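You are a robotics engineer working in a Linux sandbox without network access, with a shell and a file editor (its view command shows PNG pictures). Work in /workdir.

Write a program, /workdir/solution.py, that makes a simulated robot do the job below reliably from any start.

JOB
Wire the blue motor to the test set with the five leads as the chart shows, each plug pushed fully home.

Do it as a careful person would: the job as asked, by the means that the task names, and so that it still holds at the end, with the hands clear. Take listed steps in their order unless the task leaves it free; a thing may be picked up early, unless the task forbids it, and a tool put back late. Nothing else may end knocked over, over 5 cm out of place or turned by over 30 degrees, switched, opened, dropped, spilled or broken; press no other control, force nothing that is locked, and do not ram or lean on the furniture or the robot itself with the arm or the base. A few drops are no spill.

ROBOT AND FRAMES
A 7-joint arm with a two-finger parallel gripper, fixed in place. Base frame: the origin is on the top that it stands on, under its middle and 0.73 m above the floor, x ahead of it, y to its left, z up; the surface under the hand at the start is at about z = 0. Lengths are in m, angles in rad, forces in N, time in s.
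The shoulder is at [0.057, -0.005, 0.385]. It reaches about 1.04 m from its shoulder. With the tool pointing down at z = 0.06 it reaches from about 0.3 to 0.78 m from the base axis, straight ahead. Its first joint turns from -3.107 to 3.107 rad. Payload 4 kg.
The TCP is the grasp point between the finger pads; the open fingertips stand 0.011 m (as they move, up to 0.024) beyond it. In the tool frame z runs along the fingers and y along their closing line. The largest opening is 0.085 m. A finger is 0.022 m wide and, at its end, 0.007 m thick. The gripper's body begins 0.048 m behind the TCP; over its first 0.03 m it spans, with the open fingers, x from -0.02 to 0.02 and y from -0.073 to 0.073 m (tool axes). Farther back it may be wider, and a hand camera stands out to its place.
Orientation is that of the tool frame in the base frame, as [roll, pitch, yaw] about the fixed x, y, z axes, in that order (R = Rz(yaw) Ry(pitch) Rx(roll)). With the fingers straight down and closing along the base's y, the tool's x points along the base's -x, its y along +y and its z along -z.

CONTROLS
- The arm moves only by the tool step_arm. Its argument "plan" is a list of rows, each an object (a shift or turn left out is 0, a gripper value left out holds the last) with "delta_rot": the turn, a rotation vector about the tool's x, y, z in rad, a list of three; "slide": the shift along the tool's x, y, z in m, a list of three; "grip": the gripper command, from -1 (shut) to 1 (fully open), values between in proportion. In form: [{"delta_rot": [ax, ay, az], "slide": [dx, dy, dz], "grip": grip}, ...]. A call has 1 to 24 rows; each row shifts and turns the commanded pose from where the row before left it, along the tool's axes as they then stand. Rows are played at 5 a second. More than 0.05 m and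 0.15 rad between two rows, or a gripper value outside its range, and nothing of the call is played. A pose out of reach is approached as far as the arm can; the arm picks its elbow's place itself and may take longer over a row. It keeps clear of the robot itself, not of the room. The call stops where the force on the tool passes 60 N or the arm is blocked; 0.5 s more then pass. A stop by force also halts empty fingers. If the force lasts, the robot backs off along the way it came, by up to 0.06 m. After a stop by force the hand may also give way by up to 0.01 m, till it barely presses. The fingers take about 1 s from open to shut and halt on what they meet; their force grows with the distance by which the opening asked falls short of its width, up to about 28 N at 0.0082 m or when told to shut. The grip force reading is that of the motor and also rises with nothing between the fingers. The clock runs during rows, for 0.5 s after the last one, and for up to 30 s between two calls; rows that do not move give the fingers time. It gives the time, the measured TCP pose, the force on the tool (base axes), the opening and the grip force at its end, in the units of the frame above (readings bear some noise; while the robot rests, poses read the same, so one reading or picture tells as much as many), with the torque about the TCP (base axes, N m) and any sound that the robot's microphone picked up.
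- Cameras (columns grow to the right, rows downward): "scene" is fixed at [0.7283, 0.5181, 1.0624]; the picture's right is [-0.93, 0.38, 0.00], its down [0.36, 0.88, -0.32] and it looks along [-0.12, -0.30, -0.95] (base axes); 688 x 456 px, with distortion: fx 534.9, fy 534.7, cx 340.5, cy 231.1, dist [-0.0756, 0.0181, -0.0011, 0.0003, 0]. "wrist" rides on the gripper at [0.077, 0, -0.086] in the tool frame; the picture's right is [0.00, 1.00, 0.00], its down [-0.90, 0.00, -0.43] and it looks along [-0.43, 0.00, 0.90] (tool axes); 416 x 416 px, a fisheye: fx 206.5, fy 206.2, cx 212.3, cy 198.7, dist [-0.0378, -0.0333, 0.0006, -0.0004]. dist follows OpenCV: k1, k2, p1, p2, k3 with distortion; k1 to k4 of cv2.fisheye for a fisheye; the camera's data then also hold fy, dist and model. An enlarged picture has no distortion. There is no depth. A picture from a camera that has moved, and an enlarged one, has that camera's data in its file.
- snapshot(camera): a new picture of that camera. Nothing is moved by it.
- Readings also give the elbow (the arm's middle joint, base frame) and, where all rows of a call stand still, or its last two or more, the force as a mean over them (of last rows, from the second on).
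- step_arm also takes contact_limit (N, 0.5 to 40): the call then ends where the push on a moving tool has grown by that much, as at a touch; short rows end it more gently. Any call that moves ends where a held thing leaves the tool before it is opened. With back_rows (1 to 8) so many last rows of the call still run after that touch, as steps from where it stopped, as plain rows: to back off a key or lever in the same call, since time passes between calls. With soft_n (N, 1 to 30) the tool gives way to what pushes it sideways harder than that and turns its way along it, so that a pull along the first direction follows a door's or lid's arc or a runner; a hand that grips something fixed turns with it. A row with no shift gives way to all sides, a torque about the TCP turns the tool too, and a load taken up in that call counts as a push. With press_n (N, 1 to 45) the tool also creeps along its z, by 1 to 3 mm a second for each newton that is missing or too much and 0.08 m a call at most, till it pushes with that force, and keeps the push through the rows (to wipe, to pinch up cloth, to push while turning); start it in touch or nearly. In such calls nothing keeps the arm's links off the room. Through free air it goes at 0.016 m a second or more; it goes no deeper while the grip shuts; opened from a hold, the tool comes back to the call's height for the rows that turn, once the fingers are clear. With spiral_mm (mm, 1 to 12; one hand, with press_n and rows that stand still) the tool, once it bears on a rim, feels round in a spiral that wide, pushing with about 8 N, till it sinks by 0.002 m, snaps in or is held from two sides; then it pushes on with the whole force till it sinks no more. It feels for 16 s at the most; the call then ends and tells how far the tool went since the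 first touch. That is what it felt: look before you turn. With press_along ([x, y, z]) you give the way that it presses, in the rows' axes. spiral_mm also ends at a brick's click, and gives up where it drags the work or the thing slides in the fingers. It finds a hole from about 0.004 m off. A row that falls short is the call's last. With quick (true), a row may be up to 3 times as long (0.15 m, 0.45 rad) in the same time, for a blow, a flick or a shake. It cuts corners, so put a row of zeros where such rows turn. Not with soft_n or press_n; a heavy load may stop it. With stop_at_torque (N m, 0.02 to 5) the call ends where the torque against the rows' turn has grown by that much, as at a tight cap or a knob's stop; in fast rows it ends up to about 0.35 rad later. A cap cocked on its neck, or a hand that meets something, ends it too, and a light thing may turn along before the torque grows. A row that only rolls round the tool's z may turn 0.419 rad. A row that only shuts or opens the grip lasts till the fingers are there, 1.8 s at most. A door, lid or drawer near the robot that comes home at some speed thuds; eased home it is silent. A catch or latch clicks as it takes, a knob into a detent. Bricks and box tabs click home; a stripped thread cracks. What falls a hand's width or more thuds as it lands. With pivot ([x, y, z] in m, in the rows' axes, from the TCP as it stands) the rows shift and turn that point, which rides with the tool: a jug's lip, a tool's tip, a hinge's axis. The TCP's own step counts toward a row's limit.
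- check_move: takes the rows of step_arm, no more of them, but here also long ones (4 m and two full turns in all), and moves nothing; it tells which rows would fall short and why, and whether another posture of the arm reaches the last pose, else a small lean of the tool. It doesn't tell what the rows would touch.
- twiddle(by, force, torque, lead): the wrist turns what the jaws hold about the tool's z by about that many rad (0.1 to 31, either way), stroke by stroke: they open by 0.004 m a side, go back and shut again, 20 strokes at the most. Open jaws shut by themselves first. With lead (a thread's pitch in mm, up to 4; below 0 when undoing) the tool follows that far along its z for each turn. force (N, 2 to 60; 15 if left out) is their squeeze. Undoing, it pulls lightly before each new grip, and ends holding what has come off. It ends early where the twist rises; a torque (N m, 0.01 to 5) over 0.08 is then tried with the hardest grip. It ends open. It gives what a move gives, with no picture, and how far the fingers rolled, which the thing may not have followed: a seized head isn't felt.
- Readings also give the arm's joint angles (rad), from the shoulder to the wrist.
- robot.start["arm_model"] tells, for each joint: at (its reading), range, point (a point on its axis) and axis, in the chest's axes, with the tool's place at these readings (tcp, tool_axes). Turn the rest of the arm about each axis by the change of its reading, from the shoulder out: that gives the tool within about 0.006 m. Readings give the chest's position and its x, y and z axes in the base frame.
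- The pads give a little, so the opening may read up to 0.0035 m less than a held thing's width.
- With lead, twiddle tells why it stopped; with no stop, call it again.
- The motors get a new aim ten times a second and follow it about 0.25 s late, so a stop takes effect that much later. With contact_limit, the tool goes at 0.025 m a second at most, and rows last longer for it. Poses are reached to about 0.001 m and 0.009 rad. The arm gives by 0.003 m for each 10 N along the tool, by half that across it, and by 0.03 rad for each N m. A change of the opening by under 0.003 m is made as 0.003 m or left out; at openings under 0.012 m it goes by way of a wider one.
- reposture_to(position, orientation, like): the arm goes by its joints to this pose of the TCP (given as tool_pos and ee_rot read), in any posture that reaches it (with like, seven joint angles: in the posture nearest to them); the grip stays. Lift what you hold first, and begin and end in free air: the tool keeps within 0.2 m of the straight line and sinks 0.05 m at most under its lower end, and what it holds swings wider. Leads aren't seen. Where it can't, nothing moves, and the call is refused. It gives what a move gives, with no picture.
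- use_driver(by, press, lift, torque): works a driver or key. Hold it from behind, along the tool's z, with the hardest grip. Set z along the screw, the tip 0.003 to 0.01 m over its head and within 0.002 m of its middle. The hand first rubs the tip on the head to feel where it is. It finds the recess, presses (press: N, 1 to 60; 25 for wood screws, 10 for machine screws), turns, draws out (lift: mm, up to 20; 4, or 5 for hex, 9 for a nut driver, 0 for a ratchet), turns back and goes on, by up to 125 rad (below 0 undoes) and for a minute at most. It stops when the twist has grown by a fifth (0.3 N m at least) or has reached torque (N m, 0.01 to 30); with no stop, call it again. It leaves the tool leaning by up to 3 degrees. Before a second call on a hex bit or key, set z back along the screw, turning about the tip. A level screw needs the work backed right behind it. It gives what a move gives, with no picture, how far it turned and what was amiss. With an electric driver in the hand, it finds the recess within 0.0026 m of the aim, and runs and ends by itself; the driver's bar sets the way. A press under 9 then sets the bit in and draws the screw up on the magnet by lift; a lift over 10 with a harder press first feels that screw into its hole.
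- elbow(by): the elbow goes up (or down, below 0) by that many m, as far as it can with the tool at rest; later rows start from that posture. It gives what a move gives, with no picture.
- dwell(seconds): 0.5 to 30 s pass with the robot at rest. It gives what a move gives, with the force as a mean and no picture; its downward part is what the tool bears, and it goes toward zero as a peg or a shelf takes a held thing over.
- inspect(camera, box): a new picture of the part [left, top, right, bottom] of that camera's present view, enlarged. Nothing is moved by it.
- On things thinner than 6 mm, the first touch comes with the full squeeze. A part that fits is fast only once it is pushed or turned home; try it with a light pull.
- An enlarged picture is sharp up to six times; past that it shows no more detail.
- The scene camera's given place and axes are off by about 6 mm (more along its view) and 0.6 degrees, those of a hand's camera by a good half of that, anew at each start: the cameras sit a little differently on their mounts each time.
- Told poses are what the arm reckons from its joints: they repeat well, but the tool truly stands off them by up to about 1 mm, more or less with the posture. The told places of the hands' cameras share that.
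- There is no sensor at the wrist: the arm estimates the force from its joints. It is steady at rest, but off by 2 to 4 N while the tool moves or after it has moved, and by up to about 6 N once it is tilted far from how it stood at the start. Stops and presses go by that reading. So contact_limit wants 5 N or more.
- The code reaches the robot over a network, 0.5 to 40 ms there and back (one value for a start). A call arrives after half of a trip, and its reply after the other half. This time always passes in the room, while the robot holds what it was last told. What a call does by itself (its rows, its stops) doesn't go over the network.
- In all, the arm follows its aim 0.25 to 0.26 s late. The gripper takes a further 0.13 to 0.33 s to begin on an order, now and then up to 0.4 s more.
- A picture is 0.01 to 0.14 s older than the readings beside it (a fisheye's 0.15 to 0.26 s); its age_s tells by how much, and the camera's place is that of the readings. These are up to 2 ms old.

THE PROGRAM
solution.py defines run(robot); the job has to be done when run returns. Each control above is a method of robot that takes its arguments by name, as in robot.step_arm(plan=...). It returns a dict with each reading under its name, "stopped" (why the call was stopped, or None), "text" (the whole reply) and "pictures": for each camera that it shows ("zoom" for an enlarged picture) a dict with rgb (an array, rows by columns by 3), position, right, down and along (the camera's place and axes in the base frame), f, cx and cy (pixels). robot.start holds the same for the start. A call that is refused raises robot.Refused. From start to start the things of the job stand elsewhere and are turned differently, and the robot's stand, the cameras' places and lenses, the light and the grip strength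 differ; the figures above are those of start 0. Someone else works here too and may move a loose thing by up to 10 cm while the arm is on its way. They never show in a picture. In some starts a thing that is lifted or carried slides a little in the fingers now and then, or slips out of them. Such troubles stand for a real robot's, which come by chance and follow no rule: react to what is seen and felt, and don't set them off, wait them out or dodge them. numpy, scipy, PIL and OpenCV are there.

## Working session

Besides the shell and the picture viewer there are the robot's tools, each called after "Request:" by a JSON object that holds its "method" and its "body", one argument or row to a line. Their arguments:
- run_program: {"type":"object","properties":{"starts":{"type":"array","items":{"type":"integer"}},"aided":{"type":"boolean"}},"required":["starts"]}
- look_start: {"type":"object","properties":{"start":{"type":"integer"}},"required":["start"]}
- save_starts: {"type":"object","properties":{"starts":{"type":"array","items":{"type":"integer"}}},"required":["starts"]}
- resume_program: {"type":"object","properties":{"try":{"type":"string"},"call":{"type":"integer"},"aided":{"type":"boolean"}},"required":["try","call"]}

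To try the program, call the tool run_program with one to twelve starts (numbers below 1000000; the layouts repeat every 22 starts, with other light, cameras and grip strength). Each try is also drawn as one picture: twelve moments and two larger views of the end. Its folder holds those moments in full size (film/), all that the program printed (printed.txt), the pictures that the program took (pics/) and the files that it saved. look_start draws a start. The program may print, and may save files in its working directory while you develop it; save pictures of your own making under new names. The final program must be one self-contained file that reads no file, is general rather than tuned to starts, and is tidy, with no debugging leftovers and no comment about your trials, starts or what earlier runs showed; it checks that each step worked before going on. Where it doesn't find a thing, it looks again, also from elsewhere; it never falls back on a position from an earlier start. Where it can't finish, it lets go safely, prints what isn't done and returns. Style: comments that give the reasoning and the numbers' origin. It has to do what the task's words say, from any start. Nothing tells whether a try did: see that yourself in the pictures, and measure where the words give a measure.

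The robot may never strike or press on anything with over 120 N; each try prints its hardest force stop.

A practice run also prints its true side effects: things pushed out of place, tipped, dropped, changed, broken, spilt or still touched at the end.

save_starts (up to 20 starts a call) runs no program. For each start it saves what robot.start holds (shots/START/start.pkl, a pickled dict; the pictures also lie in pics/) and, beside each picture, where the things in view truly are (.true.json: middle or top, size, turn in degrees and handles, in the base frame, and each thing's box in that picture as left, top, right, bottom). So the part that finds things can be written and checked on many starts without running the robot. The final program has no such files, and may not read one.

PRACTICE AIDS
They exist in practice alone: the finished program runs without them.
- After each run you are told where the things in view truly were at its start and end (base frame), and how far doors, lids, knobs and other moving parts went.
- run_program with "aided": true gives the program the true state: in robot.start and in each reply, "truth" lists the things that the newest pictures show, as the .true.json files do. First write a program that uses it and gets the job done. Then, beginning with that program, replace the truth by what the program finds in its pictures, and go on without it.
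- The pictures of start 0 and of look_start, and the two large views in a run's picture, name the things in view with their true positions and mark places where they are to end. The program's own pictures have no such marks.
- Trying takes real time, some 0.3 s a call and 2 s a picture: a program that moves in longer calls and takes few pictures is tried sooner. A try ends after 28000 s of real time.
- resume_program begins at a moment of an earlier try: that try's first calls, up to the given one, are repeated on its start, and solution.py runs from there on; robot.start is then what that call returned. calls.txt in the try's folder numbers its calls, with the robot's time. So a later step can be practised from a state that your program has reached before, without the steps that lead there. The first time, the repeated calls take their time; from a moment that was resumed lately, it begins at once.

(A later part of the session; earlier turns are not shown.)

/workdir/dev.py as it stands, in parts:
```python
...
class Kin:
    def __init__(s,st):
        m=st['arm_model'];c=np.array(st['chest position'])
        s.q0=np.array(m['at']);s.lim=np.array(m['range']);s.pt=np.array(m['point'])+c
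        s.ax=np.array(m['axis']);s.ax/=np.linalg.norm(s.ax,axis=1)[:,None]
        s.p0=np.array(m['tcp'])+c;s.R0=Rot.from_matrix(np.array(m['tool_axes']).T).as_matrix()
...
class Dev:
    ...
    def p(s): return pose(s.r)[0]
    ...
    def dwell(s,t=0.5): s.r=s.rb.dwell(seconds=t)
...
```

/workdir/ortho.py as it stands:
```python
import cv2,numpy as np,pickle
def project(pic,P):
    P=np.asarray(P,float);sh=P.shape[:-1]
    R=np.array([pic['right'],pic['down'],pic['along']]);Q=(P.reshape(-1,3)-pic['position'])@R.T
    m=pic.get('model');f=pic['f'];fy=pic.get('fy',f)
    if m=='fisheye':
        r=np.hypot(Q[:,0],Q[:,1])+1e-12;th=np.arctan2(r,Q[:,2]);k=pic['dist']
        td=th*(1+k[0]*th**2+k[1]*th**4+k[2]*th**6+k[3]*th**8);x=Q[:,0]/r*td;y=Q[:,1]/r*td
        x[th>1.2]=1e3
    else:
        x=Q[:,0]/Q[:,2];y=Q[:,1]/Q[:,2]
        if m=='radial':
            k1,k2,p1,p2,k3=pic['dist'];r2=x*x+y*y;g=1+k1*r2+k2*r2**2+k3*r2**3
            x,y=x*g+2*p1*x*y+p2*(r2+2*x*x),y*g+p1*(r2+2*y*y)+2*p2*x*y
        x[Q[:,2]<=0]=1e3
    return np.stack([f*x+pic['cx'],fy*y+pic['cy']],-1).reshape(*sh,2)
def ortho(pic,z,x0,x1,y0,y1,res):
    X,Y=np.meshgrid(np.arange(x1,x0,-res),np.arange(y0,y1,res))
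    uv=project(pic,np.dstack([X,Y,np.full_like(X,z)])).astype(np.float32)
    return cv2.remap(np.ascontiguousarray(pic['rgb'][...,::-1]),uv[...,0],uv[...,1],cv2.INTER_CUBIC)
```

View /workdir/v/m.png

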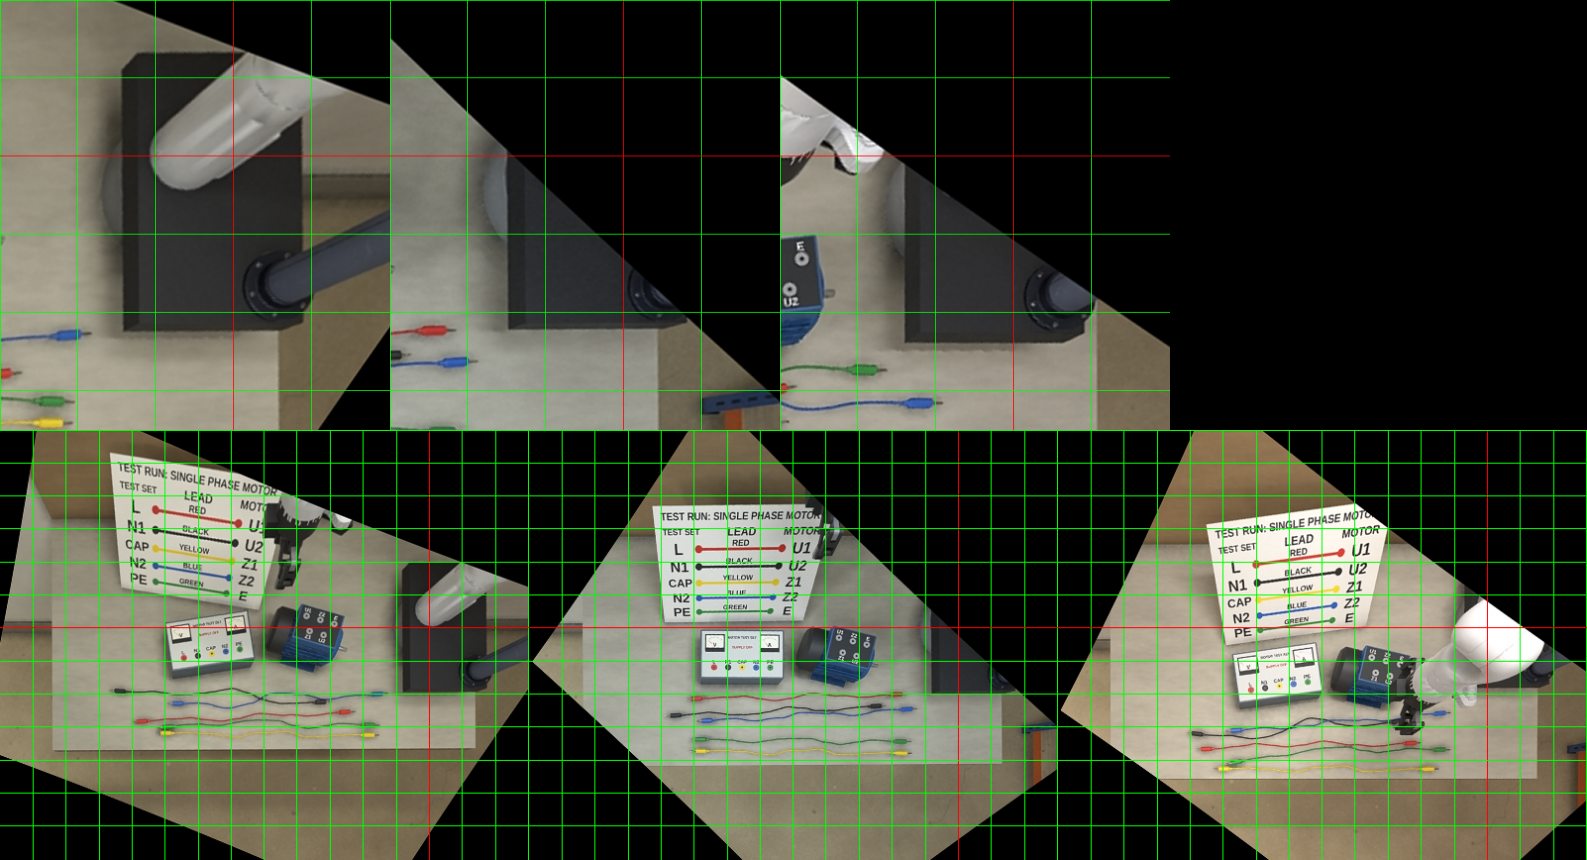

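```bash
mkdir -p /workdir/src; cd /workdir/src; cat > a_base.py <<'EOF'
"""Wire the blue motor to the test set with the five leads.

The plugs lie flat but go in upright.  Each is therefore gripped with the hand
leaning back over its cable; a quarter turn later the plug hangs pin down, with
the hand leaning behind the sockets and the cable falling away to the front.
Everything is found with the wrist camera, whose mount is first measured on the
socket rings.  Poses are 4 x 4 matrices; lengths are in m, angles in rad.
"""
import itertools

import cv2
import numpy as np
from scipy.optimize import least_squares
from scipy.spatial.transform import Rotation

rad = np.radians
UP = np.array([0.0, 0.0, 1.0])

# The chart: lead colour -> (test set socket, motor socket).  The order suits the
# motor: the hand leans over its back row, so the front row (Z1, U2) comes first,
# and cables run off toward the test set, so that side of each row comes first.
CHART = {"yellow": ("CAP", "Z1"), "black": ("N1", "U2"), "red": ("L", "U1"),
         "blue": ("N2", "Z2"), "green": ("PE", "E")}

# Device frames sit in the middle of the socket panel: u (x) along the socket rows,
# v (y) toward the front, z up.  Sizes were measured in enlarged pictures.
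MOTOR_SOCKETS = {"U1": (0.038, -0.018), "Z2": (0.0, -0.018), "E": (-0.038, -0.018),
                 "Z1": (0.019, 0.018), "U2": (-0.019, 0.018)}
SET_SOCKETS = {"L": (0.08, 0.037), "N1": (0.04, 0.037), "CAP": (0.0, 0.037),
               "N2": (-0.04, 0.037), "PE": (-0.08, 0.037)}
MOTOR_HEIGHT, SET_HEIGHT = 0.138, 0.070
RING_RADIUS = 0.0085

# A plug's frame sits on the front face of its eight-sided body, z along the pin.
PLUG_RADIUS, BODY, TAPER, PIN = 0.0065, 0.031, 0.008, 0.016
CABLE_LENGTH, CABLE_RADIUS = 0.58, 0.002

# Tool frame: the camera is on its +x side.  Nearly shut, the pads end 0.024 m
# beyond the TCP; they are 0.022 m wide and 0.007 m thick there.
TIP_Z, PAD_HALF, PAD_THICK = 0.024, 0.011, 0.007
CAMERA_AT = np.array([0.077, 0.0, -0.086])
FULL_GAP = 0.085
# Angle between tool and pin.  At 42 degrees the hand clears the table by 0.04 m at
# the pick-up, and the camera clears the panel by as much at the socket.
SLANT = rad(42)
SAFE_Z = 0.30           # TCP height at which the hand passes over the chart (0.265 m)


class Trouble(Exception):
    """A step didn't work; the caller looks again and makes a new attempt."""


# ---------------------------------------------------------------- geometry

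def turn(vector):
    return Rotation.from_rotvec(vector).as_matrix()


def rotvec(matrix):
    return Rotation.from_matrix(matrix).as_rotvec()


def frame(position=(0, 0, 0), rotation=np.eye(3)):
    pose = np.eye(4)
    pose[:3, :3], pose[:3, 3] = rotation, position
    return pose


def flat_frame(x, y, z, yaw):
    return frame((x, y, z), turn(UP * yaw))


def nudge(change):
    """The small motion given by three shifts and a rotation vector."""
    return frame(change[:3], turn(change[3:]))


def inverse(pose):
    return frame(-pose[:3, :3].T @ pose[:3, 3], pose[:3, :3].T)


def apply(pose, points):
    return np.asarray(points, float) @ pose[:3, :3].T + pose[:3, 3]


def shifted(pose, shift):
    return frame(pose[:3, 3] + shift, pose[:3, :3])


def raised_to(pose, z):
    return shifted(pose, UP * max(0.0, z - pose[2, 3]))


def blend(a, b, part):
    between = turn(part * rotvec(a[:3, :3].T @ b[:3, :3]))
    return frame(a[:3, 3] + part * (b[:3, 3] - a[:3, 3]), a[:3, :3] @ between)


def apart(a, b):
    """Distance and angle between two poses."""
    return np.linalg.norm(b[:3, 3] - a[:3, 3]), np.linalg.norm(rotvec(a[:3, :3].T @ b[:3, :3]))


def in_steps(start, way, step=0.04, angle=0.13):
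    """The poses after `start` on straight lines through `way`."""
    poses = []
    for a, b in zip([start] + list(way), way):
        distance, swing = apart(a, b)
        count = int(max(1, np.ceil(distance / step), np.ceil(swing / angle)))
        poses += [blend(a, b, (i + 1) / count) for i in range(count)]
    return poses


def bearing(vector):
    return np.arctan2(vector[1], vector[0])


def wrap(angle):
    return (angle + np.pi) % (2 * np.pi) - np.pi


def hand_rotation(side, tilt):
    """Fingers down with the camera toward the bearing `side`, then tilted that way."""
    return turn(UP * side) @ np.diag([1.0, -1.0, -1.0]) @ turn([0, tilt, 0])


def lying_plug(x, y, yaw, z=PLUG_RADIUS):
    """A plug flat on the bench, with its x up and its pin toward the bearing `yaw`."""
    return frame((x, y, z), hand_rotation(yaw, np.pi / 2))


# ---------------------------------------------------------------- what the hand can hit

def hand_points(gap):
    """Points on the hand's outline, 0.01 m apart or less, in the tool frame."""
    inner = gap / 2
    # Blocks as (x from, x to, y from, y to, z from, z to), mirrored in y; taken from
    # side and front views of the hand.
    blocks = [(-PAD_HALF, PAD_HALF, inner, inner + PAD_THICK, 0.014, TIP_Z),
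              (-PAD_HALF, PAD_HALF, inner, inner + 0.013, -0.015, 0.014),
              (-0.015, 0.015, inner, inner + 0.034, -0.030, -0.015),
              (-0.015, 0.015, inner, 0.050 + inner / 2, -0.048, -0.030),
              (-0.016, 0.016, 0.0, 0.065 + inner / 5, -0.085, -0.048),
              (-0.021, 0.021, 0.0, 0.043, -0.103, -0.060),
              (-0.055, -0.032, 0.0, 0.022, -0.127, -0.084),     # box opposite the camera
              (0.063, 0.099, 0.0, 0.014, -0.120, -0.084),       # camera
              (0.035, 0.079, 0.0, 0.047, -0.167, -0.139)]       # vision module
    points = []
    for block in blocks:
        axes = [np.linspace(a, b, int(np.ceil((b - a) / 0.01)) + 1)
                for a, b in zip(block[::2], block[1::2])]
        grid = np.array(list(itertools.product(*axes)))
        on_face = np.isclose(grid, block[::2]) | np.isclose(grid, block[1::2])
        points += [grid[on_face.sum(1) >= 2] * (1, side, 1) for side in (1, -1)]
    around = np.linspace(0, 2 * np.pi, 16, endpoint=False)
    points += [np.c_[0.039 * np.cos(around), 0.039 * np.sin(around), np.full(16, z)]
               for z in np.arange(-0.103, -0.26, -0.015)]
    return np.vstack(points)


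class Box:
    def __init__(self, pose, low, high):
        low, high = np.array(low, float), np.array(high, float)
        self.pose = pose @ frame((low + high) / 2)
        self.half = (high - low) / 2

    def distance(self, points):
        out = np.abs((points - self.pose[:3, 3]) @ self.pose[:3, :3]) - self.half
        return np.linalg.norm(np.maximum(out, 0), axis=-1) + np.minimum(out.max(-1), 0)

    def corners(self):
        return apply(self.pose, self.half * list(itertools.product((-1, 1), repeat=3)))


def clearance(boxes, points):
    return np.min([box.distance(points) for box in boxes], axis=0)


def hand_clearance(boxes, poses, gap):
    """For each tool pose, the least distance from the hand to the boxes."""
    poses = np.asarray(poses)
    points = hand_points(gap) @ poses[:, :3, :3].transpose(0, 2, 1) + poses[:, None, :3, 3]
    return clearance(boxes, points).min(1)


# The robot's own stand (plate and pole) is fixed in the base frame.
STAND = [Box(frame(), (-0.10, -0.135, 0.0), (0.135, 0.225, 0.105)),
         Box(frame(), (-0.085, 0.135, 0.1), (-0.025, 0.195, 1.2))]
BENCH = Box(frame(), (-2, -2, -1), (2, 2, 0))


class Device:
    """The motor or the test set: its pose, its sockets and which of them are wired."""

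    def __init__(self, name, height, sockets, solids):
        self.name, self.height, self.sockets, self.solids = name, height, sockets, solids
        self.pose = None
        self.wired = {}

    def socket(self, name):
        return self.pose @ frame((*self.sockets[name], 0))

    def boxes(self):
        return [Box(self.pose, low, high) for low, high in self.solids]

    def plug_boxes(self):
        """Seated plugs with the stiff first bit of their cables."""
        return [Box(self.socket(name), (-0.007, -0.007, 0), (0.007, 0.007, 0.055))
                for name in self.wired]


def new_motor():
    return Device("motor", MOTOR_HEIGHT, MOTOR_SOCKETS, [
        ((-0.058, -0.045, -0.04), (0.058, 0.045, 0.0)),           # terminal box
        ((-0.085, -0.058, -0.138), (0.113, 0.058, -0.045)),       # body, lower part
        ((-0.085, -0.042, -0.05), (0.113, 0.042, -0.02)),         # body, upper part
        ((-0.054, -0.062, -0.138), (0.054, 0.062, -0.128)),       # feet
        ((-0.114, -0.007, -0.086), (-0.08, 0.007, -0.071))])      # shaft


def new_test_set():
    return Device("test set", SET_HEIGHT, SET_SOCKETS, [((-0.12, -0.07, -0.07), (0.12, 0.07, 0.0))])


# ---------------------------------------------------------------- the arm

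class ArmModel:
    """Kinematics for many postures at once, to foresee where straight moves lead."""

    def __init__(self, start):
        model, chest = start["arm_model"], np.array(start["chest position"])
        self.at = np.array(model["at"])
        self.low, self.high = np.array(model["range"]).T
        self.points = np.array(model["point"]) + chest
        self.axes = np.array(model["axis"]) / np.linalg.norm(model["axis"], axis=1)[:, None]
        self.tool = frame(np.array(model["tcp"]) + chest,
                          Rotation.from_matrix(np.array(model["tool_axes"]).T).as_matrix())

    def forward(self, q):
        """Tool position and rotation, and each joint's point and axis."""
        rotation, shift = np.tile(np.eye(3), (len(q), 1, 1)), np.zeros((len(q), 3))
        points, axes = [], []
        for point, axis, angle in zip(self.points, self.axes, (q - self.at).T):
            points.append(rotation @ point + shift)
            axes.append(rotation @ axis)
            rotation = rotation @ turn(angle[:, None] * axis)
            shift = points[-1] - rotation @ point
        return (rotation @ self.tool[:3, 3] + shift, rotation @ self.tool[:3, :3],
                np.stack(points, 1), np.stack(axes, 1))

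    def solve(self, q, pose, rounds):
        """Least joint motion to the pose, as the robot does it; also tells who got there."""
        for _ in range(rounds):
            position, rotation, points, axes = self.forward(q)
            # Angles count as the arc that they make at 0.3 m, the length of the hand.
            error = np.c_[pose[:3, 3] - position, 0.3 * rotvec(pose[:3, :3] @ rotation.transpose(0, 2, 1))]
            jacobian = np.concatenate([np.cross(axes, position[:, None] - points), 0.3 * axes], 2)
            normal = jacobian.transpose(0, 2, 1) @ jacobian + 2e-4 * np.eye(6)
            step = (jacobian @ np.linalg.solve(normal, error[..., None]))[..., 0]
            step *= 0.4 / np.maximum(0.4, np.abs(step).max(1, keepdims=True))
            q = np.clip(q + step, self.low, self.high)
        return q, np.linalg.norm(error, axis=1) < 0.002

    def room(self, q, boxes):
        """Clearance of the links (0.05 m thick), and margin to the joints' ends."""
        points = self.forward(q)[2]
        links = np.stack([points[:, a] + part * (points[:, b] - points[:, a])
                          for a, b in ((2, 3), (3, 5), (5, 6)) for part in (0.25, 0.5, 0.75, 1.0)], 1)
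        return clearance(boxes, links).min(1) - 0.05, np.minimum(q - self.low, self.high - q).min(1)

    def follow(self, q, poses, boxes):
        """Postures at the end of the poses, and each run's merit (-inf where it fails)."""
        q, merit = q.copy(), np.full(len(q), np.inf)
        for pose in poses:
            alive = np.flatnonzero(merit > -np.inf)
            if not len(alive):
                break
            ahead, there = self.solve(q[alive], pose, 4)
            free, margin = self.room(ahead, boxes)
            # A leap of a joint means a singular posture, where the real arm may go another way.
            leap = np.abs(ahead - q[alive]).max(1)
            good = there & (free > 0.012) & (margin > 0.06) & (leap < 0.55)
            here = np.minimum.reduce([free / 0.08, margin / 0.35, (0.6 - leap) / 0.3, np.ones(len(alive))])
            merit[alive] = np.minimum(merit[alive], np.where(good, here, -np.inf))
            q[alive] = ahead
        return q, merit

    def postures(self, pose):
        """A spread of postures for the pose: elbow swung either way, wrist flipped or not."""
        toward = bearing(pose[:3, 3] - 0.3 * pose[:3, 2])
        seeds = np.array([(toward + 0.55 * swing, 0.8, swing, 1.5, roll, bend, spin)
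                          for swing in (-1.2, -0.6, 0.0, 0.6, 1.2) for roll in (-2.2, 0.0, 2.2)
                          for bend in (-1.0, 1.0) for spin in (-2.0, 0.0, 2.0)])
        q, there = self.solve(seeds, pose, 25)
        return q[there & (q[:, 1] > -0.3)]


class Arm:
    """The robot's controls in terms of poses."""

    def __init__(self, robot):
        self.robot = robot
        self.reading = robot.start
        self.model = ArmModel(robot.start)

    @property
    def pose(self):
        return frame(self.reading["tool_pos"], Rotation.from_euler("xyz", self.reading["ee_rot"]).as_matrix())

    @property
    def joints(self):
        return np.array([self.reading["joint angles"]])

    @property
    def gap(self):
        return self.reading["finger_gap"]

    @property
    def force(self):
        return np.array(self.reading["contact_force"])

    @staticmethod
    def rows(poses):
        steps = [inverse(a) @ b for a, b in zip(poses, poses[1:])]
        return [{"slide": step[:3, 3].tolist(), "delta_rot": rotvec(step[:3, :3]).tolist()} for step in steps]

    def play(self, rows, **options):
        """Play rows; False if the call was stopped."""
        self.reading = self.robot.step_arm(plan=rows, **options)
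        return not self.reading["stopped"]

    def attempt(self, way, step=0.04, angle=0.13, **options):
        """Go through the poses on straight lines; False if the arm was stopped on the way."""
        rows = self.rows([self.pose] + in_steps(self.pose, way, step, angle))
        return all(self.play(rows[i:i + 24], **options) for i in range(0, len(rows), 24))

    def move(self, way, **options):
        if not self.attempt(way, **options):
            raise Trouble(f"the arm stopped: {self.reading['stopped']}")
        distance, angle = apart(self.pose, way[-1])
        if distance > 0.008 or angle > 0.05:
            raise Trouble("the arm fell short")

    def settle_at(self, pose, within=0.0006):
        """Move, then take out what joint friction leaves (about 0.001 m)."""
        for _ in range(4):
            self.move([pose], step=0.02)
            if apart(self.pose, pose)[0] < within:
                break

    def reaches(self, way):
        """The robot's own verdict on a way from here; it knows its body better than the model."""
        return not self.robot.check_move(plan=self.rows([self.pose] + list(way))).get("would fall short")

    def open_to(self, gap):
        self.play([{"grip": 2 * gap / FULL_GAP - 1}])

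    def rest(self, seconds=0.5):
        self.reading = self.robot.dwell(seconds=seconds)

    def reposture(self, pose, joints):
        angles = Rotation.from_matrix(pose[:3, :3]).as_euler("xyz")
        try:
            self.reading = self.robot.reposture_to(position=pose[:3, 3].tolist(), orientation=angles.tolist(),
                                                   like=joints.tolist())
        except self.robot.Refused:
            return False
        if self.reading["stopped"]:
            raise Trouble(f"the arm stopped: {self.reading['stopped']}")
        return True

    def plan(self, way, boxes):
        """Ways to get from here to way[0] in a posture from which all the rest can be done.

        A list of postures for way[0], best first; None stands for a straight move.
        """
        model, rest = self.model, in_steps(way[0], way[1:])
        there = in_steps(self.pose, way[:1])
        straight, merit = model.follow(self.joints, there, boxes)
        straight_merit = model.follow(straight, [way[0]] + rest, boxes)[1][0] if merit[0] > 0 else -np.inf
        if hand_clearance(boxes, there, self.gap).min() < 0.01:
            straight_merit = -np.inf
        choices = [None] if straight_merit > 0.5 else []
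        if not choices:
            q = model.postures(way[0])
            merit = model.follow(q, [way[0]] + rest, boxes)[1]
            # Among equals: the elbow high, and little way to go.
            if len(q):
                merit += 0.5 * model.forward(q)[2][:, 3, 2] - 0.02 * np.abs(q - self.joints).sum(1)
            usable = (q[i] for i in np.argsort(-merit) if merit[i] > -np.inf and self.swing_is_clear(q[i], boxes))
            choices = list(itertools.islice(usable, 4)) + ([None] if straight_merit > 0 else [])
        return choices

    def swing_is_clear(self, joints, boxes):
        """Whether a move by joints from here to that posture keeps off everything."""
        q = self.joints + np.linspace(0, 1, 25)[1:, None] * (joints - self.joints)
        position, rotation = self.model.forward(q)[:2]
        poses = [frame(p, r) for p, r in zip(position, rotation)]
        return self.model.room(q, boxes)[0].min() > 0.015 and hand_clearance(boxes, poses, self.gap).min() > 0.015

    def travel(self, way, choices):
        """Go to way[0] by the first of the planned choices that the robot agrees with."""
        for joints in choices:
            if joints is None:
                if not self.reaches(way):
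                    continue
                self.move(way[:1])
                return True
            if self.reposture(way[0], joints) and (len(way) == 1 or self.reaches(way[1:])):
                return True
        return False
EOF
cat > b_see.py <<'EOF'


# ---------------------------------------------------------------- pictures

class Picture:
    """A picture with its camera; `mount` corrects the told camera pose."""

    def __init__(self, data, mount):
        self.data, self.rgb = data, data["rgb"].astype(np.float32)
        axes = np.array([data["right"], data["down"], data["along"]]).T
        self.told = frame(data["position"], Rotation.from_matrix(axes).as_matrix())
        self.pose = self.told @ mount
        self.focal = np.array([data["f"], data.get("fy", data["f"])])
        self.centre = np.array([data["cx"], data["cy"]])

    def project(self, points):
        local = (np.asarray(points, float) - self.pose[:3, 3]) @ self.pose[:3, :3]
        off_axis = np.hypot(local[..., 0], local[..., 1]) + 1e-9
        angle = np.arctan2(off_axis, local[..., 2])
        if self.data.get("model") == "fisheye":
            radius = angle * np.polyval([*self.data["dist"][::-1], 1], angle ** 2)
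        else:
            radius = np.tan(angle)
        radius = np.where(angle < 1.15, radius, 50.0)      # the lens's circle ends at 66 degrees
        return local[..., :2] * (radius / off_axis)[..., None] * self.focal + self.centre

    def rays(self, pixels):
        """Directions in the camera's frame; for enlarged pictures, which have no distortion."""
        return np.c_[(pixels - self.centre) / self.focal, np.ones(len(pixels))]

    def shows(self, points):
        pixels = self.project(points)
        return np.all((pixels > 1) & (pixels < np.array(self.rgb.shape[1::-1]) - 2), axis=-1)

    def sample(self, points, image=None):
        """The picture (or an image of its size) at a two-dimensional array of points."""
        pixels = self.project(points).astype(np.float32)
        return cv2.remap(self.rgb if image is None else image, pixels[..., 0], pixels[..., 1], cv2.INTER_LINEAR)


def plane_grid(pose, half_u, half_v, pitch):
    """Points on a frame's x-y plane: columns along its x, rows along its y."""
    u, v = np.meshgrid(*[np.arange(-round(h / pitch), round(h / pitch) + 1) * pitch for h in (half_u, half_v)])
    return apply(pose, np.dstack([u, v, np.zeros_like(u)]))


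def meet_plane(camera, rays, plane):
    """Where a camera's rays meet a frame's x-y plane, in that frame."""
    local = inverse(plane) @ camera
    directions = rays @ local[:3, :3].T
    return local[:2, 3] - directions[:, :2] * (local[2, 3] / directions[:, 2:])


# ---------------------------------------------------------------- finding the panels

PAINT = {"red": (190, 50, 45), "black": (45, 45, 45), "yellow": (220, 190, 45),
         "blue": (50, 90, 180), "green": (60, 140, 70)}


def panel_sketch(device, pitch):
    """A drawing of a panel from above, with the grid of plane_grid."""
    is_motor = device.name == "motor"
    u, v = plane_grid(frame(), *((0.058, 0.046) if is_motor else (0.114, 0.064)), pitch)[..., :2].transpose(2, 0, 1)

    def patch(u0, v0, half_u, half_v):
        return (np.abs(u - u0) < half_u) & (np.abs(v - v0) < half_v)

    sketch = np.zeros(u.shape + (3,), np.float32)
    if is_motor:
        sketch[:] = (45, 85, 135)
        sketch[patch(0, 0, 0.055, 0.043)] = 60
    else:
        sketch[:] = 200
        for side in (-1, 1):        # the two meters: a dark frame round a light dial
            sketch[patch(side * 0.079, -0.032, 0.028, 0.025)] = 50
            sketch[patch(side * 0.079, -0.036, 0.025, 0.017)] = 205
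    for colour, (set_socket, motor_socket) in CHART.items():
        u0, v0 = device.sockets[motor_socket if is_motor else set_socket]
        sketch[np.hypot(u - u0, v - v0) < RING_RADIUS] = 160 if is_motor else PAINT[colour]
    return cv2.GaussianBlur(sketch, (0, 0), 0.8)


def match_panel(picture, device, centre, reach, yaws):
    """The panel's likeliest pose within `reach` of `centre`, and the correlation there."""
    pitch = 0.003
    sketch = panel_sketch(device, pitch)
    half = reach + 0.13
    top = cv2.GaussianBlur(picture.sample(plane_grid(frame((*centre[:2], device.height)), half, half, pitch / 2)),
                           (0, 0), 1.0)
    size = 2 * round(half / pitch) + 1
    best = (-1.0, None)
    for yaw in yaws:
        axes = 2 * turn(UP * yaw)[:2, :2]
        to_top = np.c_[axes, (len(top) - 1) / 2 - axes @ np.full(2, (size - 1) / 2)]
        turned = cv2.warpAffine(top, to_top, (size, size), flags=cv2.INTER_LINEAR | cv2.WARP_INVERSE_MAP,
                                borderValue=(128, 128, 128))
        # A faint chequer keeps the correlation finite where the picture is blank.
        turned[::2, ::2] += 8
        _, score, _, corner = cv2.minMaxLoc(cv2.matchTemplate(turned, sketch, cv2.TM_CCOEFF_NORMED))
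        if score > best[0]:
            middle = (np.array(corner) + (np.array(sketch.shape[1::-1]) - size) / 2) * pitch
            best = (score, flat_frame(*centre[:2], device.height, yaw) @ frame((*middle, 0)))
    return best


def ring_rays(picture, socket, reach):
    """Camera rays to the outer edge of the socket ring within `reach` of a pose, or None."""
    pitch = 0.0004
    if not picture.shows(socket[:3, 3]):
        return None
    grid = plane_grid(socket, reach + 0.011, reach + 0.011, pitch)
    # Square roots even out the contrast between lit and shaded parts.
    tones = np.sqrt(picture.rgb)
    top = cv2.GaussianBlur(picture.sample(grid, tones), (0, 0), 1.0)
    du, dv = cv2.Sobel(top, cv2.CV_32F, 1, 0), cv2.Sobel(top, cv2.CV_32F, 0, 1)
    # Each place votes with the slope across a circle round it; the sum is taken with
    # its sign, as a ring differs from the panel in the same way all round.
    span = 2 * round(reach / pitch) + 1
    around = np.linspace(0, 2 * np.pi, 48, endpoint=False)
    spokes = np.c_[np.cos(around), np.sin(around)]
    votes = np.zeros((span, span, 3), np.float32)
    for spoke in spokes:
        column, row = np.round((len(top) - span) / 2 + spoke * RING_RADIUS / pitch).astype(int)
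        window = np.s_[row:row + span, column:column + span]
        votes += np.clip(spoke[0] * du[window] + spoke[1] * dv[window], -5, 5)
    row, column = np.unravel_index(np.linalg.norm(votes, axis=2).argmax(), (span, span))
    contrast = votes[row, column] / (np.linalg.norm(votes[row, column]) + 1e-6)
    middle = (np.array([column, row]) - (span - 1) / 2) * pitch

    radii = RING_RADIUS + np.linspace(-0.002, 0.002, 41)
    local = middle + spokes[:, None] * radii[:, None]
    points = apply(socket, np.dstack([local, np.zeros(local.shape[:2])]))
    profile = picture.sample(points) @ contrast
    slope = np.gradient(cv2.GaussianBlur(profile, (0, 1), 2.5), axis=1)
    peak = slope[:, 3:-3].argmax(1) + 3
    before, at, after = (slope[np.arange(len(peak)), peak + k] for k in (-1, 0, 1))
    radius = radii[peak] + 1e-4 * np.clip((after - before) / (2 * (2 * at - before - after) + 1e-6), -1, 1)
    edge = middle + spokes * radius[:, None]
    clear = (at > max(0.5, 0.3 * np.median(at))) & picture.shows(points[:, -1])
    keep = clear
    for tolerance in (0.001, 0.0005, 0.0003):       # shed what doesn't lie on one circle
        if keep.sum() < 26:
            return None
        basis = np.c_[spokes, np.ones(len(spokes))]
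        keep = clear & (np.abs(basis @ np.linalg.lstsq(basis[keep], radius[keep], rcond=None)[0] - radius) < tolerance)
    if keep.sum() < 26 or abs(np.mean(radius[keep]) - RING_RADIUS) > 0.0009:
        return None
    return picture.rays(picture.project(apply(socket, np.c_[edge[keep], np.zeros(keep.sum())])))


def find_rings(picture, device, reach):
    rings = {name: ring_rays(picture, device.socket(name), reach) for name in device.sockets if name not in device.wired}
    return {name: rays for name, rays in rings.items() if rays is not None}


def ring_misfit(camera, panel, sockets, rings):
    return np.concatenate([np.linalg.norm(meet_plane(camera, rays, panel) - sockets[name], axis=1) - RING_RADIUS
                           for name, rays in rings.items()])


def fit_panel(picture, device, rings, slack):
    """The panel pose that puts the rings where they are seen, and the misfit that is left.

    `slack` is how far it may be from the known one: three shifts, three turns.
    """
    def misfit(change):
        return ring_misfit(picture.pose, device.pose @ nudge(change * slack), device.sockets, rings)

    # Edge points are good to 0.0001 m, but neighbours share their errors.
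    fit = least_squares(lambda change: np.r_[misfit(change) / 0.0003, change], np.zeros(6), loss="soft_l1")
    return device.pose @ nudge(fit.x * slack), np.sqrt(np.mean(misfit(fit.x) ** 2))


def calibrate(sightings):
    """The camera's mount and the devices' poses that explain all (picture, device, rings)."""
    devices = list(dict.fromkeys(device for _, device, _ in sightings))
    # Scales of the unknowns: the mount is told to about 0.0035 m and 0.006 rad; a device
    # stands on the bench, or with one side on a cable; told tool poses are good to 0.0005 m.
    mount_scale = np.r_[[0.0035] * 3, [0.006] * 3]
    device_scale = np.array([0.02, 0.02, 0.002, 0.02, 0.02, 0.1])
    view_scale = np.r_[[0.0004] * 3, [0.001] * 3]

    def unpack(x):
        x = x.reshape(-1, 6)
        poses = {device: flat_frame(*device.pose[:2, 3], device.height, bearing(device.pose[:3, 0]))
                 @ nudge(row * device_scale) for device, row in zip(devices, x[1:])}
        return nudge(x[0] * mount_scale), poses, x[1 + len(devices):]

    def misfit(x):
        mount, poses, views = unpack(x)
        return np.concatenate([
            ring_misfit(picture.told @ mount @ nudge(view * view_scale), poses[device], device.sockets, rings) / 0.0003
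            for (picture, device, rings), view in zip(sightings, views)] + [x])

    return unpack(least_squares(misfit, np.zeros(6 * (1 + len(devices) + len(sightings)))).x)[:2]
EOF
cd /workdir; cat > build.sh <<'EOF'
#!/bin/bash
cd /workdir; cat src/[a-z]_*.py > sol.py
EOF
chmod +x build.sh; ./build.sh
cat > t.py <<'EOF'
import pickle,json,time
from sol import *
for i in range(0,22):
    s=pickle.load(open(f'shots/{i}/start.pkl','rb'))
    pic=Picture(s['pictures']['wrist'],np.eye(4))
    tr=[x for x in json.load(open(f'shots/{i}/pics/000_scene.true.json'))['things'] if 'motor' in x['name']]
    o=[];t=time.time()
    for d in (new_motor(),new_test_set()):
        sc,T=match_panel(pic,d,np.array([0.45,0.1]),0.35,rad(np.arange(-180,180,6)))
        o.append((round(sc,2),np.round(T[:2,3],3).tolist(),round(np.degrees(bearing(T[:3,0])))))
    print(i,o,[(x['centre'][:2],x['yaw']%360-180) for x in tr],round(time.time()-t,1))
EOF
python3 t.py
```

```text
0 [(0.71, [0.386, 0.058], -18), (0.69, [0.668, 0.063], 6)] [([0.384, 0.061], -16.0)] 2.5
1 [(0.61, [0.405, -0.067], -24), (0.69, [0.584, -0.255], -48)] [([0.403, -0.075], -25.0)] 2.5
2 [(0.41, [0.676, -0.2], 138), (0.35, [0.156, 0.228], 18)] [([0.333, 0.167], -9.0)] 2.6
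3 [(0.71, [0.393, 0.199], 0), (0.63, [0.668, 0.222], -6)] [([0.392, 0.196], -2.0)] 2.4
4 [(0.7, [0.38, 0.14], 18), (0.73, [0.644, 0.167], -6)] [([0.381, 0.143], 17.0)] 2.5
5 [(0.31, [0.51, 0.146], -48), (0.65, [0.541, -0.249], -54)] [([0.344, -0.05], -36.0)] 2.3
6 [(0.68, [0.364, 0.088], -6), (0.42, [0.63, 0.066], -6)] [] 2.7
7 [(0.6, [0.261, 0.262], 0), (0.34, [0.45, 0.1], -72)] [([0.266, 0.255], -1.0)] 2.3
8 [(0.67, [0.383, 0.075], 6), (0.58, [0.661, 0.044], 12)] [] 2.5
9 [(0.71, [0.383, 0.129], 12), (0.33, [0.818, 0.185], 174)] [([0.38, 0.135], 15.0)] 2.6
10 [(0.73, [0.374, 0.195], 6), (0.68, [0.661, 0.155], 6)] [([0.376, 0.194], 5.0)] 2.8
11 [(0.67, [0.381, 0.106], -12), (0.51, [0.666, 0.097], 0)] [] 2.8
12 [(0.71, [0.367, 0.185], -12), (0.3, [0.503, -0.036], -168)] [([0.369, 0.185], -13.0)] 2.6
13 [(0.69, [0.321, 0.16], 0), (0.33, [0.168, 0.226], 0)] [([0.326, 0.154], 1.0)] 2.6
14 [(0.42, [0.337, 0.145], 174), (0.76, [0.59, 0.125], -12)] [([0.591, 0.13], -12.0)] 2.4
15 [(0.66, [0.384, 0.139], 0), (0.31, [0.784, 0.205], -168)] [([0.384, 0.135], 2.0)] 2.7
16 [(0.64, [0.33, 0.134], -6), (0.33, [0.426, 0.253], 18)] [([0.333, 0.128], -8.0)] 2.5
17 [(0.68, [0.329, 0.16], 6), (0.8, [0.616, 0.157], 6)] [([0.324, 0.161], 6.0)] 2.3
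18 [(0.7, [0.375, 0.159], -6), (0.79, [0.647, 0.178], 6)] [([0.373, 0.159], -8.0)] 2.3
19 [(0.7, [0.379, 0.228], -6), (0.68, [0.642, 0.232], 0)] [([0.384, 0.226], -5.0)] 2.3
20 [(0.7, [0.339, 0.217], -6), (0.7, [0.606, 0.225], 6)] [] 2.4
21 [(0.72, [0.383, 0.114], -12), (0.71, [0.642, 0.148], 0)] [([0.384, 0.113], -14.0)] 2.8
```

```bash
cd /workdir/src; cat > d_job.py <<'EOF'


# ---------------------------------------------------------------- the job

CRUISE_Z = 0.25         # the lowest point of the hand passes over seated cables at this height
CAMERA_TILT = rad(25.5)  # the camera looks this far off the tool's z, toward the fingers


def aloft(pose):
    return shifted(pose, UP * max(0.0, CRUISE_Z - apply(pose, hand_points(0.02))[:, 2].min()))


def view_pose(target, distance, side, tilt, aim):
    """The tool pose that shows the target `aim` above the picture's middle, clear of the fingers."""
    rotation = hand_rotation(side, tilt)
    ray = np.array([np.sin(aim - CAMERA_TILT), 0, np.cos(aim - CAMERA_TILT)])
    return frame(target - rotation @ (CAMERA_AT + distance * ray), rotation)


class Cell:
    """What is known of the workplace, and the ways to look at it."""

    def __init__(self, robot):
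        self.robot, self.arm = robot, Arm(robot)
        self.motor, self.test_set = new_motor(), new_test_set()
        self.devices = (self.motor, self.test_set)
        self.mount = np.eye(4)
        self.lens = robot.start["pictures"]["wrist"]
        self.bench = None       # frame under the test set, x along the leads, y to the front
        self.backdrop = []

    def obstacles(self):
        boxes = STAND + self.backdrop
        for device in self.devices:
            if device.pose is not None:
                boxes = boxes + device.boxes() + device.plug_boxes()
        return boxes

    def set_bench(self, yaw):
        """Lay the bench frame, and keep the arm off the chart and the wall behind the devices."""
        self.bench = flat_frame(*self.test_set.pose[:2, 3], 0.0, yaw)
        # The chart (0.42 m wide, 0.265 m high) leans back by 33 degrees; at the worst its
        # foot is right behind the test set.
        foot = flat_frame(*self.test_set.pose[:2, 3], 0.0, bearing(self.test_set.pose[:3, 0]))
        chart = Box(foot @ frame((0, -0.085, 0), turn([rad(33), 0, 0])), (-0.3, -0.1, 0), (0.3, 0, 0.32))
        # The wall is 0.39 m or more behind the test set, and surely behind where the arm is.
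        links = apply(inverse(self.bench), self.arm.model.forward(self.arm.joints)[2][0])
        wall = Box(self.bench, (-2, -2, -1), (2, min(-0.37, links[:, 1].min() - 0.08), 2))
        self.backdrop = [chart, wall]

    def snapshot(self):
        return Picture(self.robot.snapshot(camera="wrist")["pictures"]["wrist"], self.mount)

    def enlarge(self, points):
        """An enlarged picture of the part of the wrist camera's view that holds the points."""
        # The camera's told place rides with the tool, so the lens's first picture tells the box.
        lens = Picture(self.lens, self.mount)
        lens.pose = self.arm.pose @ frame(CAMERA_AT, turn([0, -CAMERA_TILT, 0]) @ turn(UP * np.pi / 2)) @ self.mount
        # Beyond 125 px from the middle an undistorted picture spends its pixels on the rim.
        pixels = np.clip(lens.project(points), lens.centre - 125, lens.centre + 125)
        middle = (pixels.min(0) + pixels.max(0)) / 2
        half = max(np.ptp(pixels, axis=0).max() / 2, 35)       # six times is the sharpest
        middle = np.clip(middle, lens.centre - 125 + half, lens.centre + 125 - half)
        box = np.round(np.r_[middle - half, middle + half]).astype(int).tolist()
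        return Picture(self.robot.inspect(camera="wrist", box=box)["pictures"]["zoom"], self.mount)

    def rise(self):
        above = aloft(self.arm.pose)
        if apart(self.arm.pose, above)[0] > 0.005:
            self.arm.attempt([above])

    def go_to(self, poses):
        """Take the hand to the first of the poses that it can get to from above."""
        self.rise()
        boxes = self.obstacles() + [BENCH]
        for pose in poses:
            way = [aloft(pose), pose]
            if hand_clearance(boxes, in_steps(way[0], way), self.arm.gap).min() < 0.012:
                continue
            if self.arm.travel(way, self.arm.plan(way, boxes)):
                self.arm.move([pose])
                self.arm.rest()
                return True
        return False

    def look_down(self, target, distance, side, aim=rad(15)):
        """Put the camera over the target, with its side as near to `side` as the arm allows."""
        return self.go_to(view_pose(target, distance, side + rad(swing), CAMERA_TILT - aim + rad(lean), aim)
                          for lean in (0, 20, -20) for swing in (0, 45, -45, 90, -90, 180))

    def spot(self, device, picture, centre, reach):
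        """Take the device's rough pose from a wide picture, if it shows there."""
        score, pose = match_panel(picture, device, centre, reach, rad(np.arange(-180, 180, 6)))
        # A panel in full view correlates by 0.6 to 0.8, other things by 0.45 at most.
        if score > 0.5:
            device.pose = match_panel(picture, device, pose[:3, 3], 0.02,
                                      bearing(pose[:3, 0]) + rad(np.arange(-6, 6.1, 1.5)))[1]
        return score > 0.5

    def find_devices(self):
        """Rough poses of both devices, from the first picture or from high above the bench."""
        picture, centre = Picture(self.lens, self.mount), np.array([0.45, 0.1, 0.1])
        lookouts = iter([(15, 0.5, 0), (-20, 0.5, 0), (50, 0.45, 0), (0, 0.6, -90), (0, 0.4, -90), (-60, 0.45, 0)])
        while not all([device.pose is not None or self.spot(device, picture, centre, 0.35) for device in self.devices]):
            toward, radius, side = next(lookouts, (None,) * 3)
            if toward is None:
                raise Trouble("the motor or the test set is nowhere to be seen")
            centre = np.array([radius * np.cos(rad(toward)), radius * np.sin(rad(toward)), 0.1])
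            self.look_down(centre, 0.37, rad(toward + side))
            picture = self.snapshot()
        across = self.test_set.pose[:3, 3] - self.motor.pose[:3, 3]
        self.set_bench(bearing(across / np.linalg.norm(across) + self.motor.pose[:3, 0] + self.test_set.pose[:3, 0]))

    def read_rings(self, device, reach):
        """An enlarged picture of the device's free sockets, and the rings found in it."""
        picture = self.enlarge(np.vstack([apply(device.socket(name), np.array([(-1, -1, 0), (1, 1, 0), (-1, 1, 0), (1, -1, 0)]) * (0.01 + reach))
                                          for name in device.sockets if name not in device.wired]))
        return picture, find_rings(picture, device, reach)

    def survey(self):
        """Find both devices and measure the camera's mount on their rings."""
        self.find_devices()
        # Views from several sides and slants tell a shifted camera from a shifted device.
        views = [(self.test_set, 0, 20), (self.test_set, -90, -25), (self.test_set, -90, 20),
                 (self.motor, -90, -25), (self.motor, 0, 20), (self.motor, 90, 20), (self.motor, -90, 40)]
        sightings = []
        for device, side, tilt in views:
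            middle = apply(device.pose, (*np.mean(list(device.sockets.values()), axis=0), 0))
            side = bearing(device.pose[:3, 0]) + rad(side)
            if not self.go_to(view_pose(middle, 0.21, side + rad(swing), rad(tilt), rad(10)) for swing in (0, 30, -30)):
                continue
            picture, rings = self.read_rings(device, 0.012)
            if len(rings) >= 4:
                pose, misfit = fit_panel(picture, device, rings, np.array([0.01, 0.01, 0.003, 0.01, 0.01, 0.1]))
                if misfit < 0.0004:
                    device.pose = pose
                    sightings.append((picture, device, rings))
        if any(sum(seen is device for _, seen, _ in sightings) < 2 for device in self.devices):
            raise Trouble("too few good views of the sockets")
        self.mount, poses = calibrate(sightings)
        for device, pose in poses.items():
            device.pose = pose
        self.sightings = sightings
EOF
cd /workdir; ./build.sh
cat > rec.py <<'EOF'
"""Development only: a robot proxy that records calls, pictures and truth."""
import pickle, time, numpy as np, cv2, traceback, sys, os
KNOWN=('time_s','tool_pos','ee_rot','contact_force','wrist_torque','finger_gap','gripper_force','joint angles','elbow','chest position','chest axes',"joints allow a turn about the tool's z of",'mean force')
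def out(*a):
    with open('log.txt','a') as f: print(*a,file=f)
class Rec:
    def __init__(s,robot,n0=0):
        s._r=robot;s.start=robot.start;s.Refused=robot.Refused;s.n=n0;s.last=robot.start;s.t0=time.time()
        os.makedirs('rec',exist_ok=True)
        pickle.dump(robot.start,open('start.pkl','wb'))
        s.truth=robot.start.get('truth');s.job=None
    def __getattr__(s,name):
        f=getattr(s._r,name)
        def call(**k):
            s.n+=1
            who='/'.join(fr.name for fr in traceback.extract_stack()[:-1] if fr.filename.endswith('sol.py'))[-60:]
            try: r=f(**k)
            except s.Refused as e:
                out(s.n,name,'REFUSED',e,who);raise
            if r.get('truth'): s.truth=r['truth']
            if 'tool_pos' in r:
                s.last=r
                extra=[l[:80] for l in r['text'].split('\n') if l.split(':')[0] not in KNOWN]
                out(s.n,name[:4],'t',r['time_s'],'p',r['tool_pos'],'F',r['contact_force'],'gap',r['finger_gap'],'q',np.round(r['joint angles'],1).tolist(),who.split('/',0)[0][-34:],extra or '')
            elif name=='check_move':
                if 'would fall short' in r['text']: out(s.n,'check',r['text'][:170],who[-30:])
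            for cam,pic in r.get('pictures',{}).items():
                st={}
                if s.job is not None:
                    st=dict(mount=s.job.mount,motor=s.job.motor.pose,test_set=s.job.test_set.pose,wired=(dict(s.job.motor.wired),dict(s.job.test_set.wired)),bench=s.job.bench)
                pickle.dump(dict(pic=pic,last={a:b for a,b in s.last.items() if a not in('pictures','truth')},truth=r.get('truth'),who=who,state=st),open(f'rec/{s.n:04d}.pkl','wb'))
                out(s.n,'pic',cam,'f',pic['f'],who[-40:])
            return r
        return call
EOF
cat > exp.py <<'EOF'
from sol import *
from rec import *
from dev import truth_plugs
def run(robot):
    rb=Rec(robot);c=Cell(rb);rb.job=c
    c.survey()
    pickle.dump([(p.data,d.name,r) for p,d,r in c.sightings],open('sight.pkl','wb'))
    out('mount',c.mount[:3,3]*1000,np.degrees(rotvec(c.mount[:3,:3])),len(c.sightings))
    for d in c.devices: out(d.name,d.pose[:3,3],np.degrees(rotvec(d.pose[:3,:3])))
    yaw=bearing(c.bench[:3,0])
    for u,side in ((-0.45,np.pi),(0.16,0)):
        tgt=apply(c.bench,(u,0.17,0))
        c.look_down(tgt,0.38,yaw+side)
        c.snapshot();c.enlarge(plane_grid(flat_frame(*tgt,yaw),0.19,0.17,0.01).reshape(-1,3))
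    out('real',time.time()-rb.t0)
EOF
```

```text
(no output)
```

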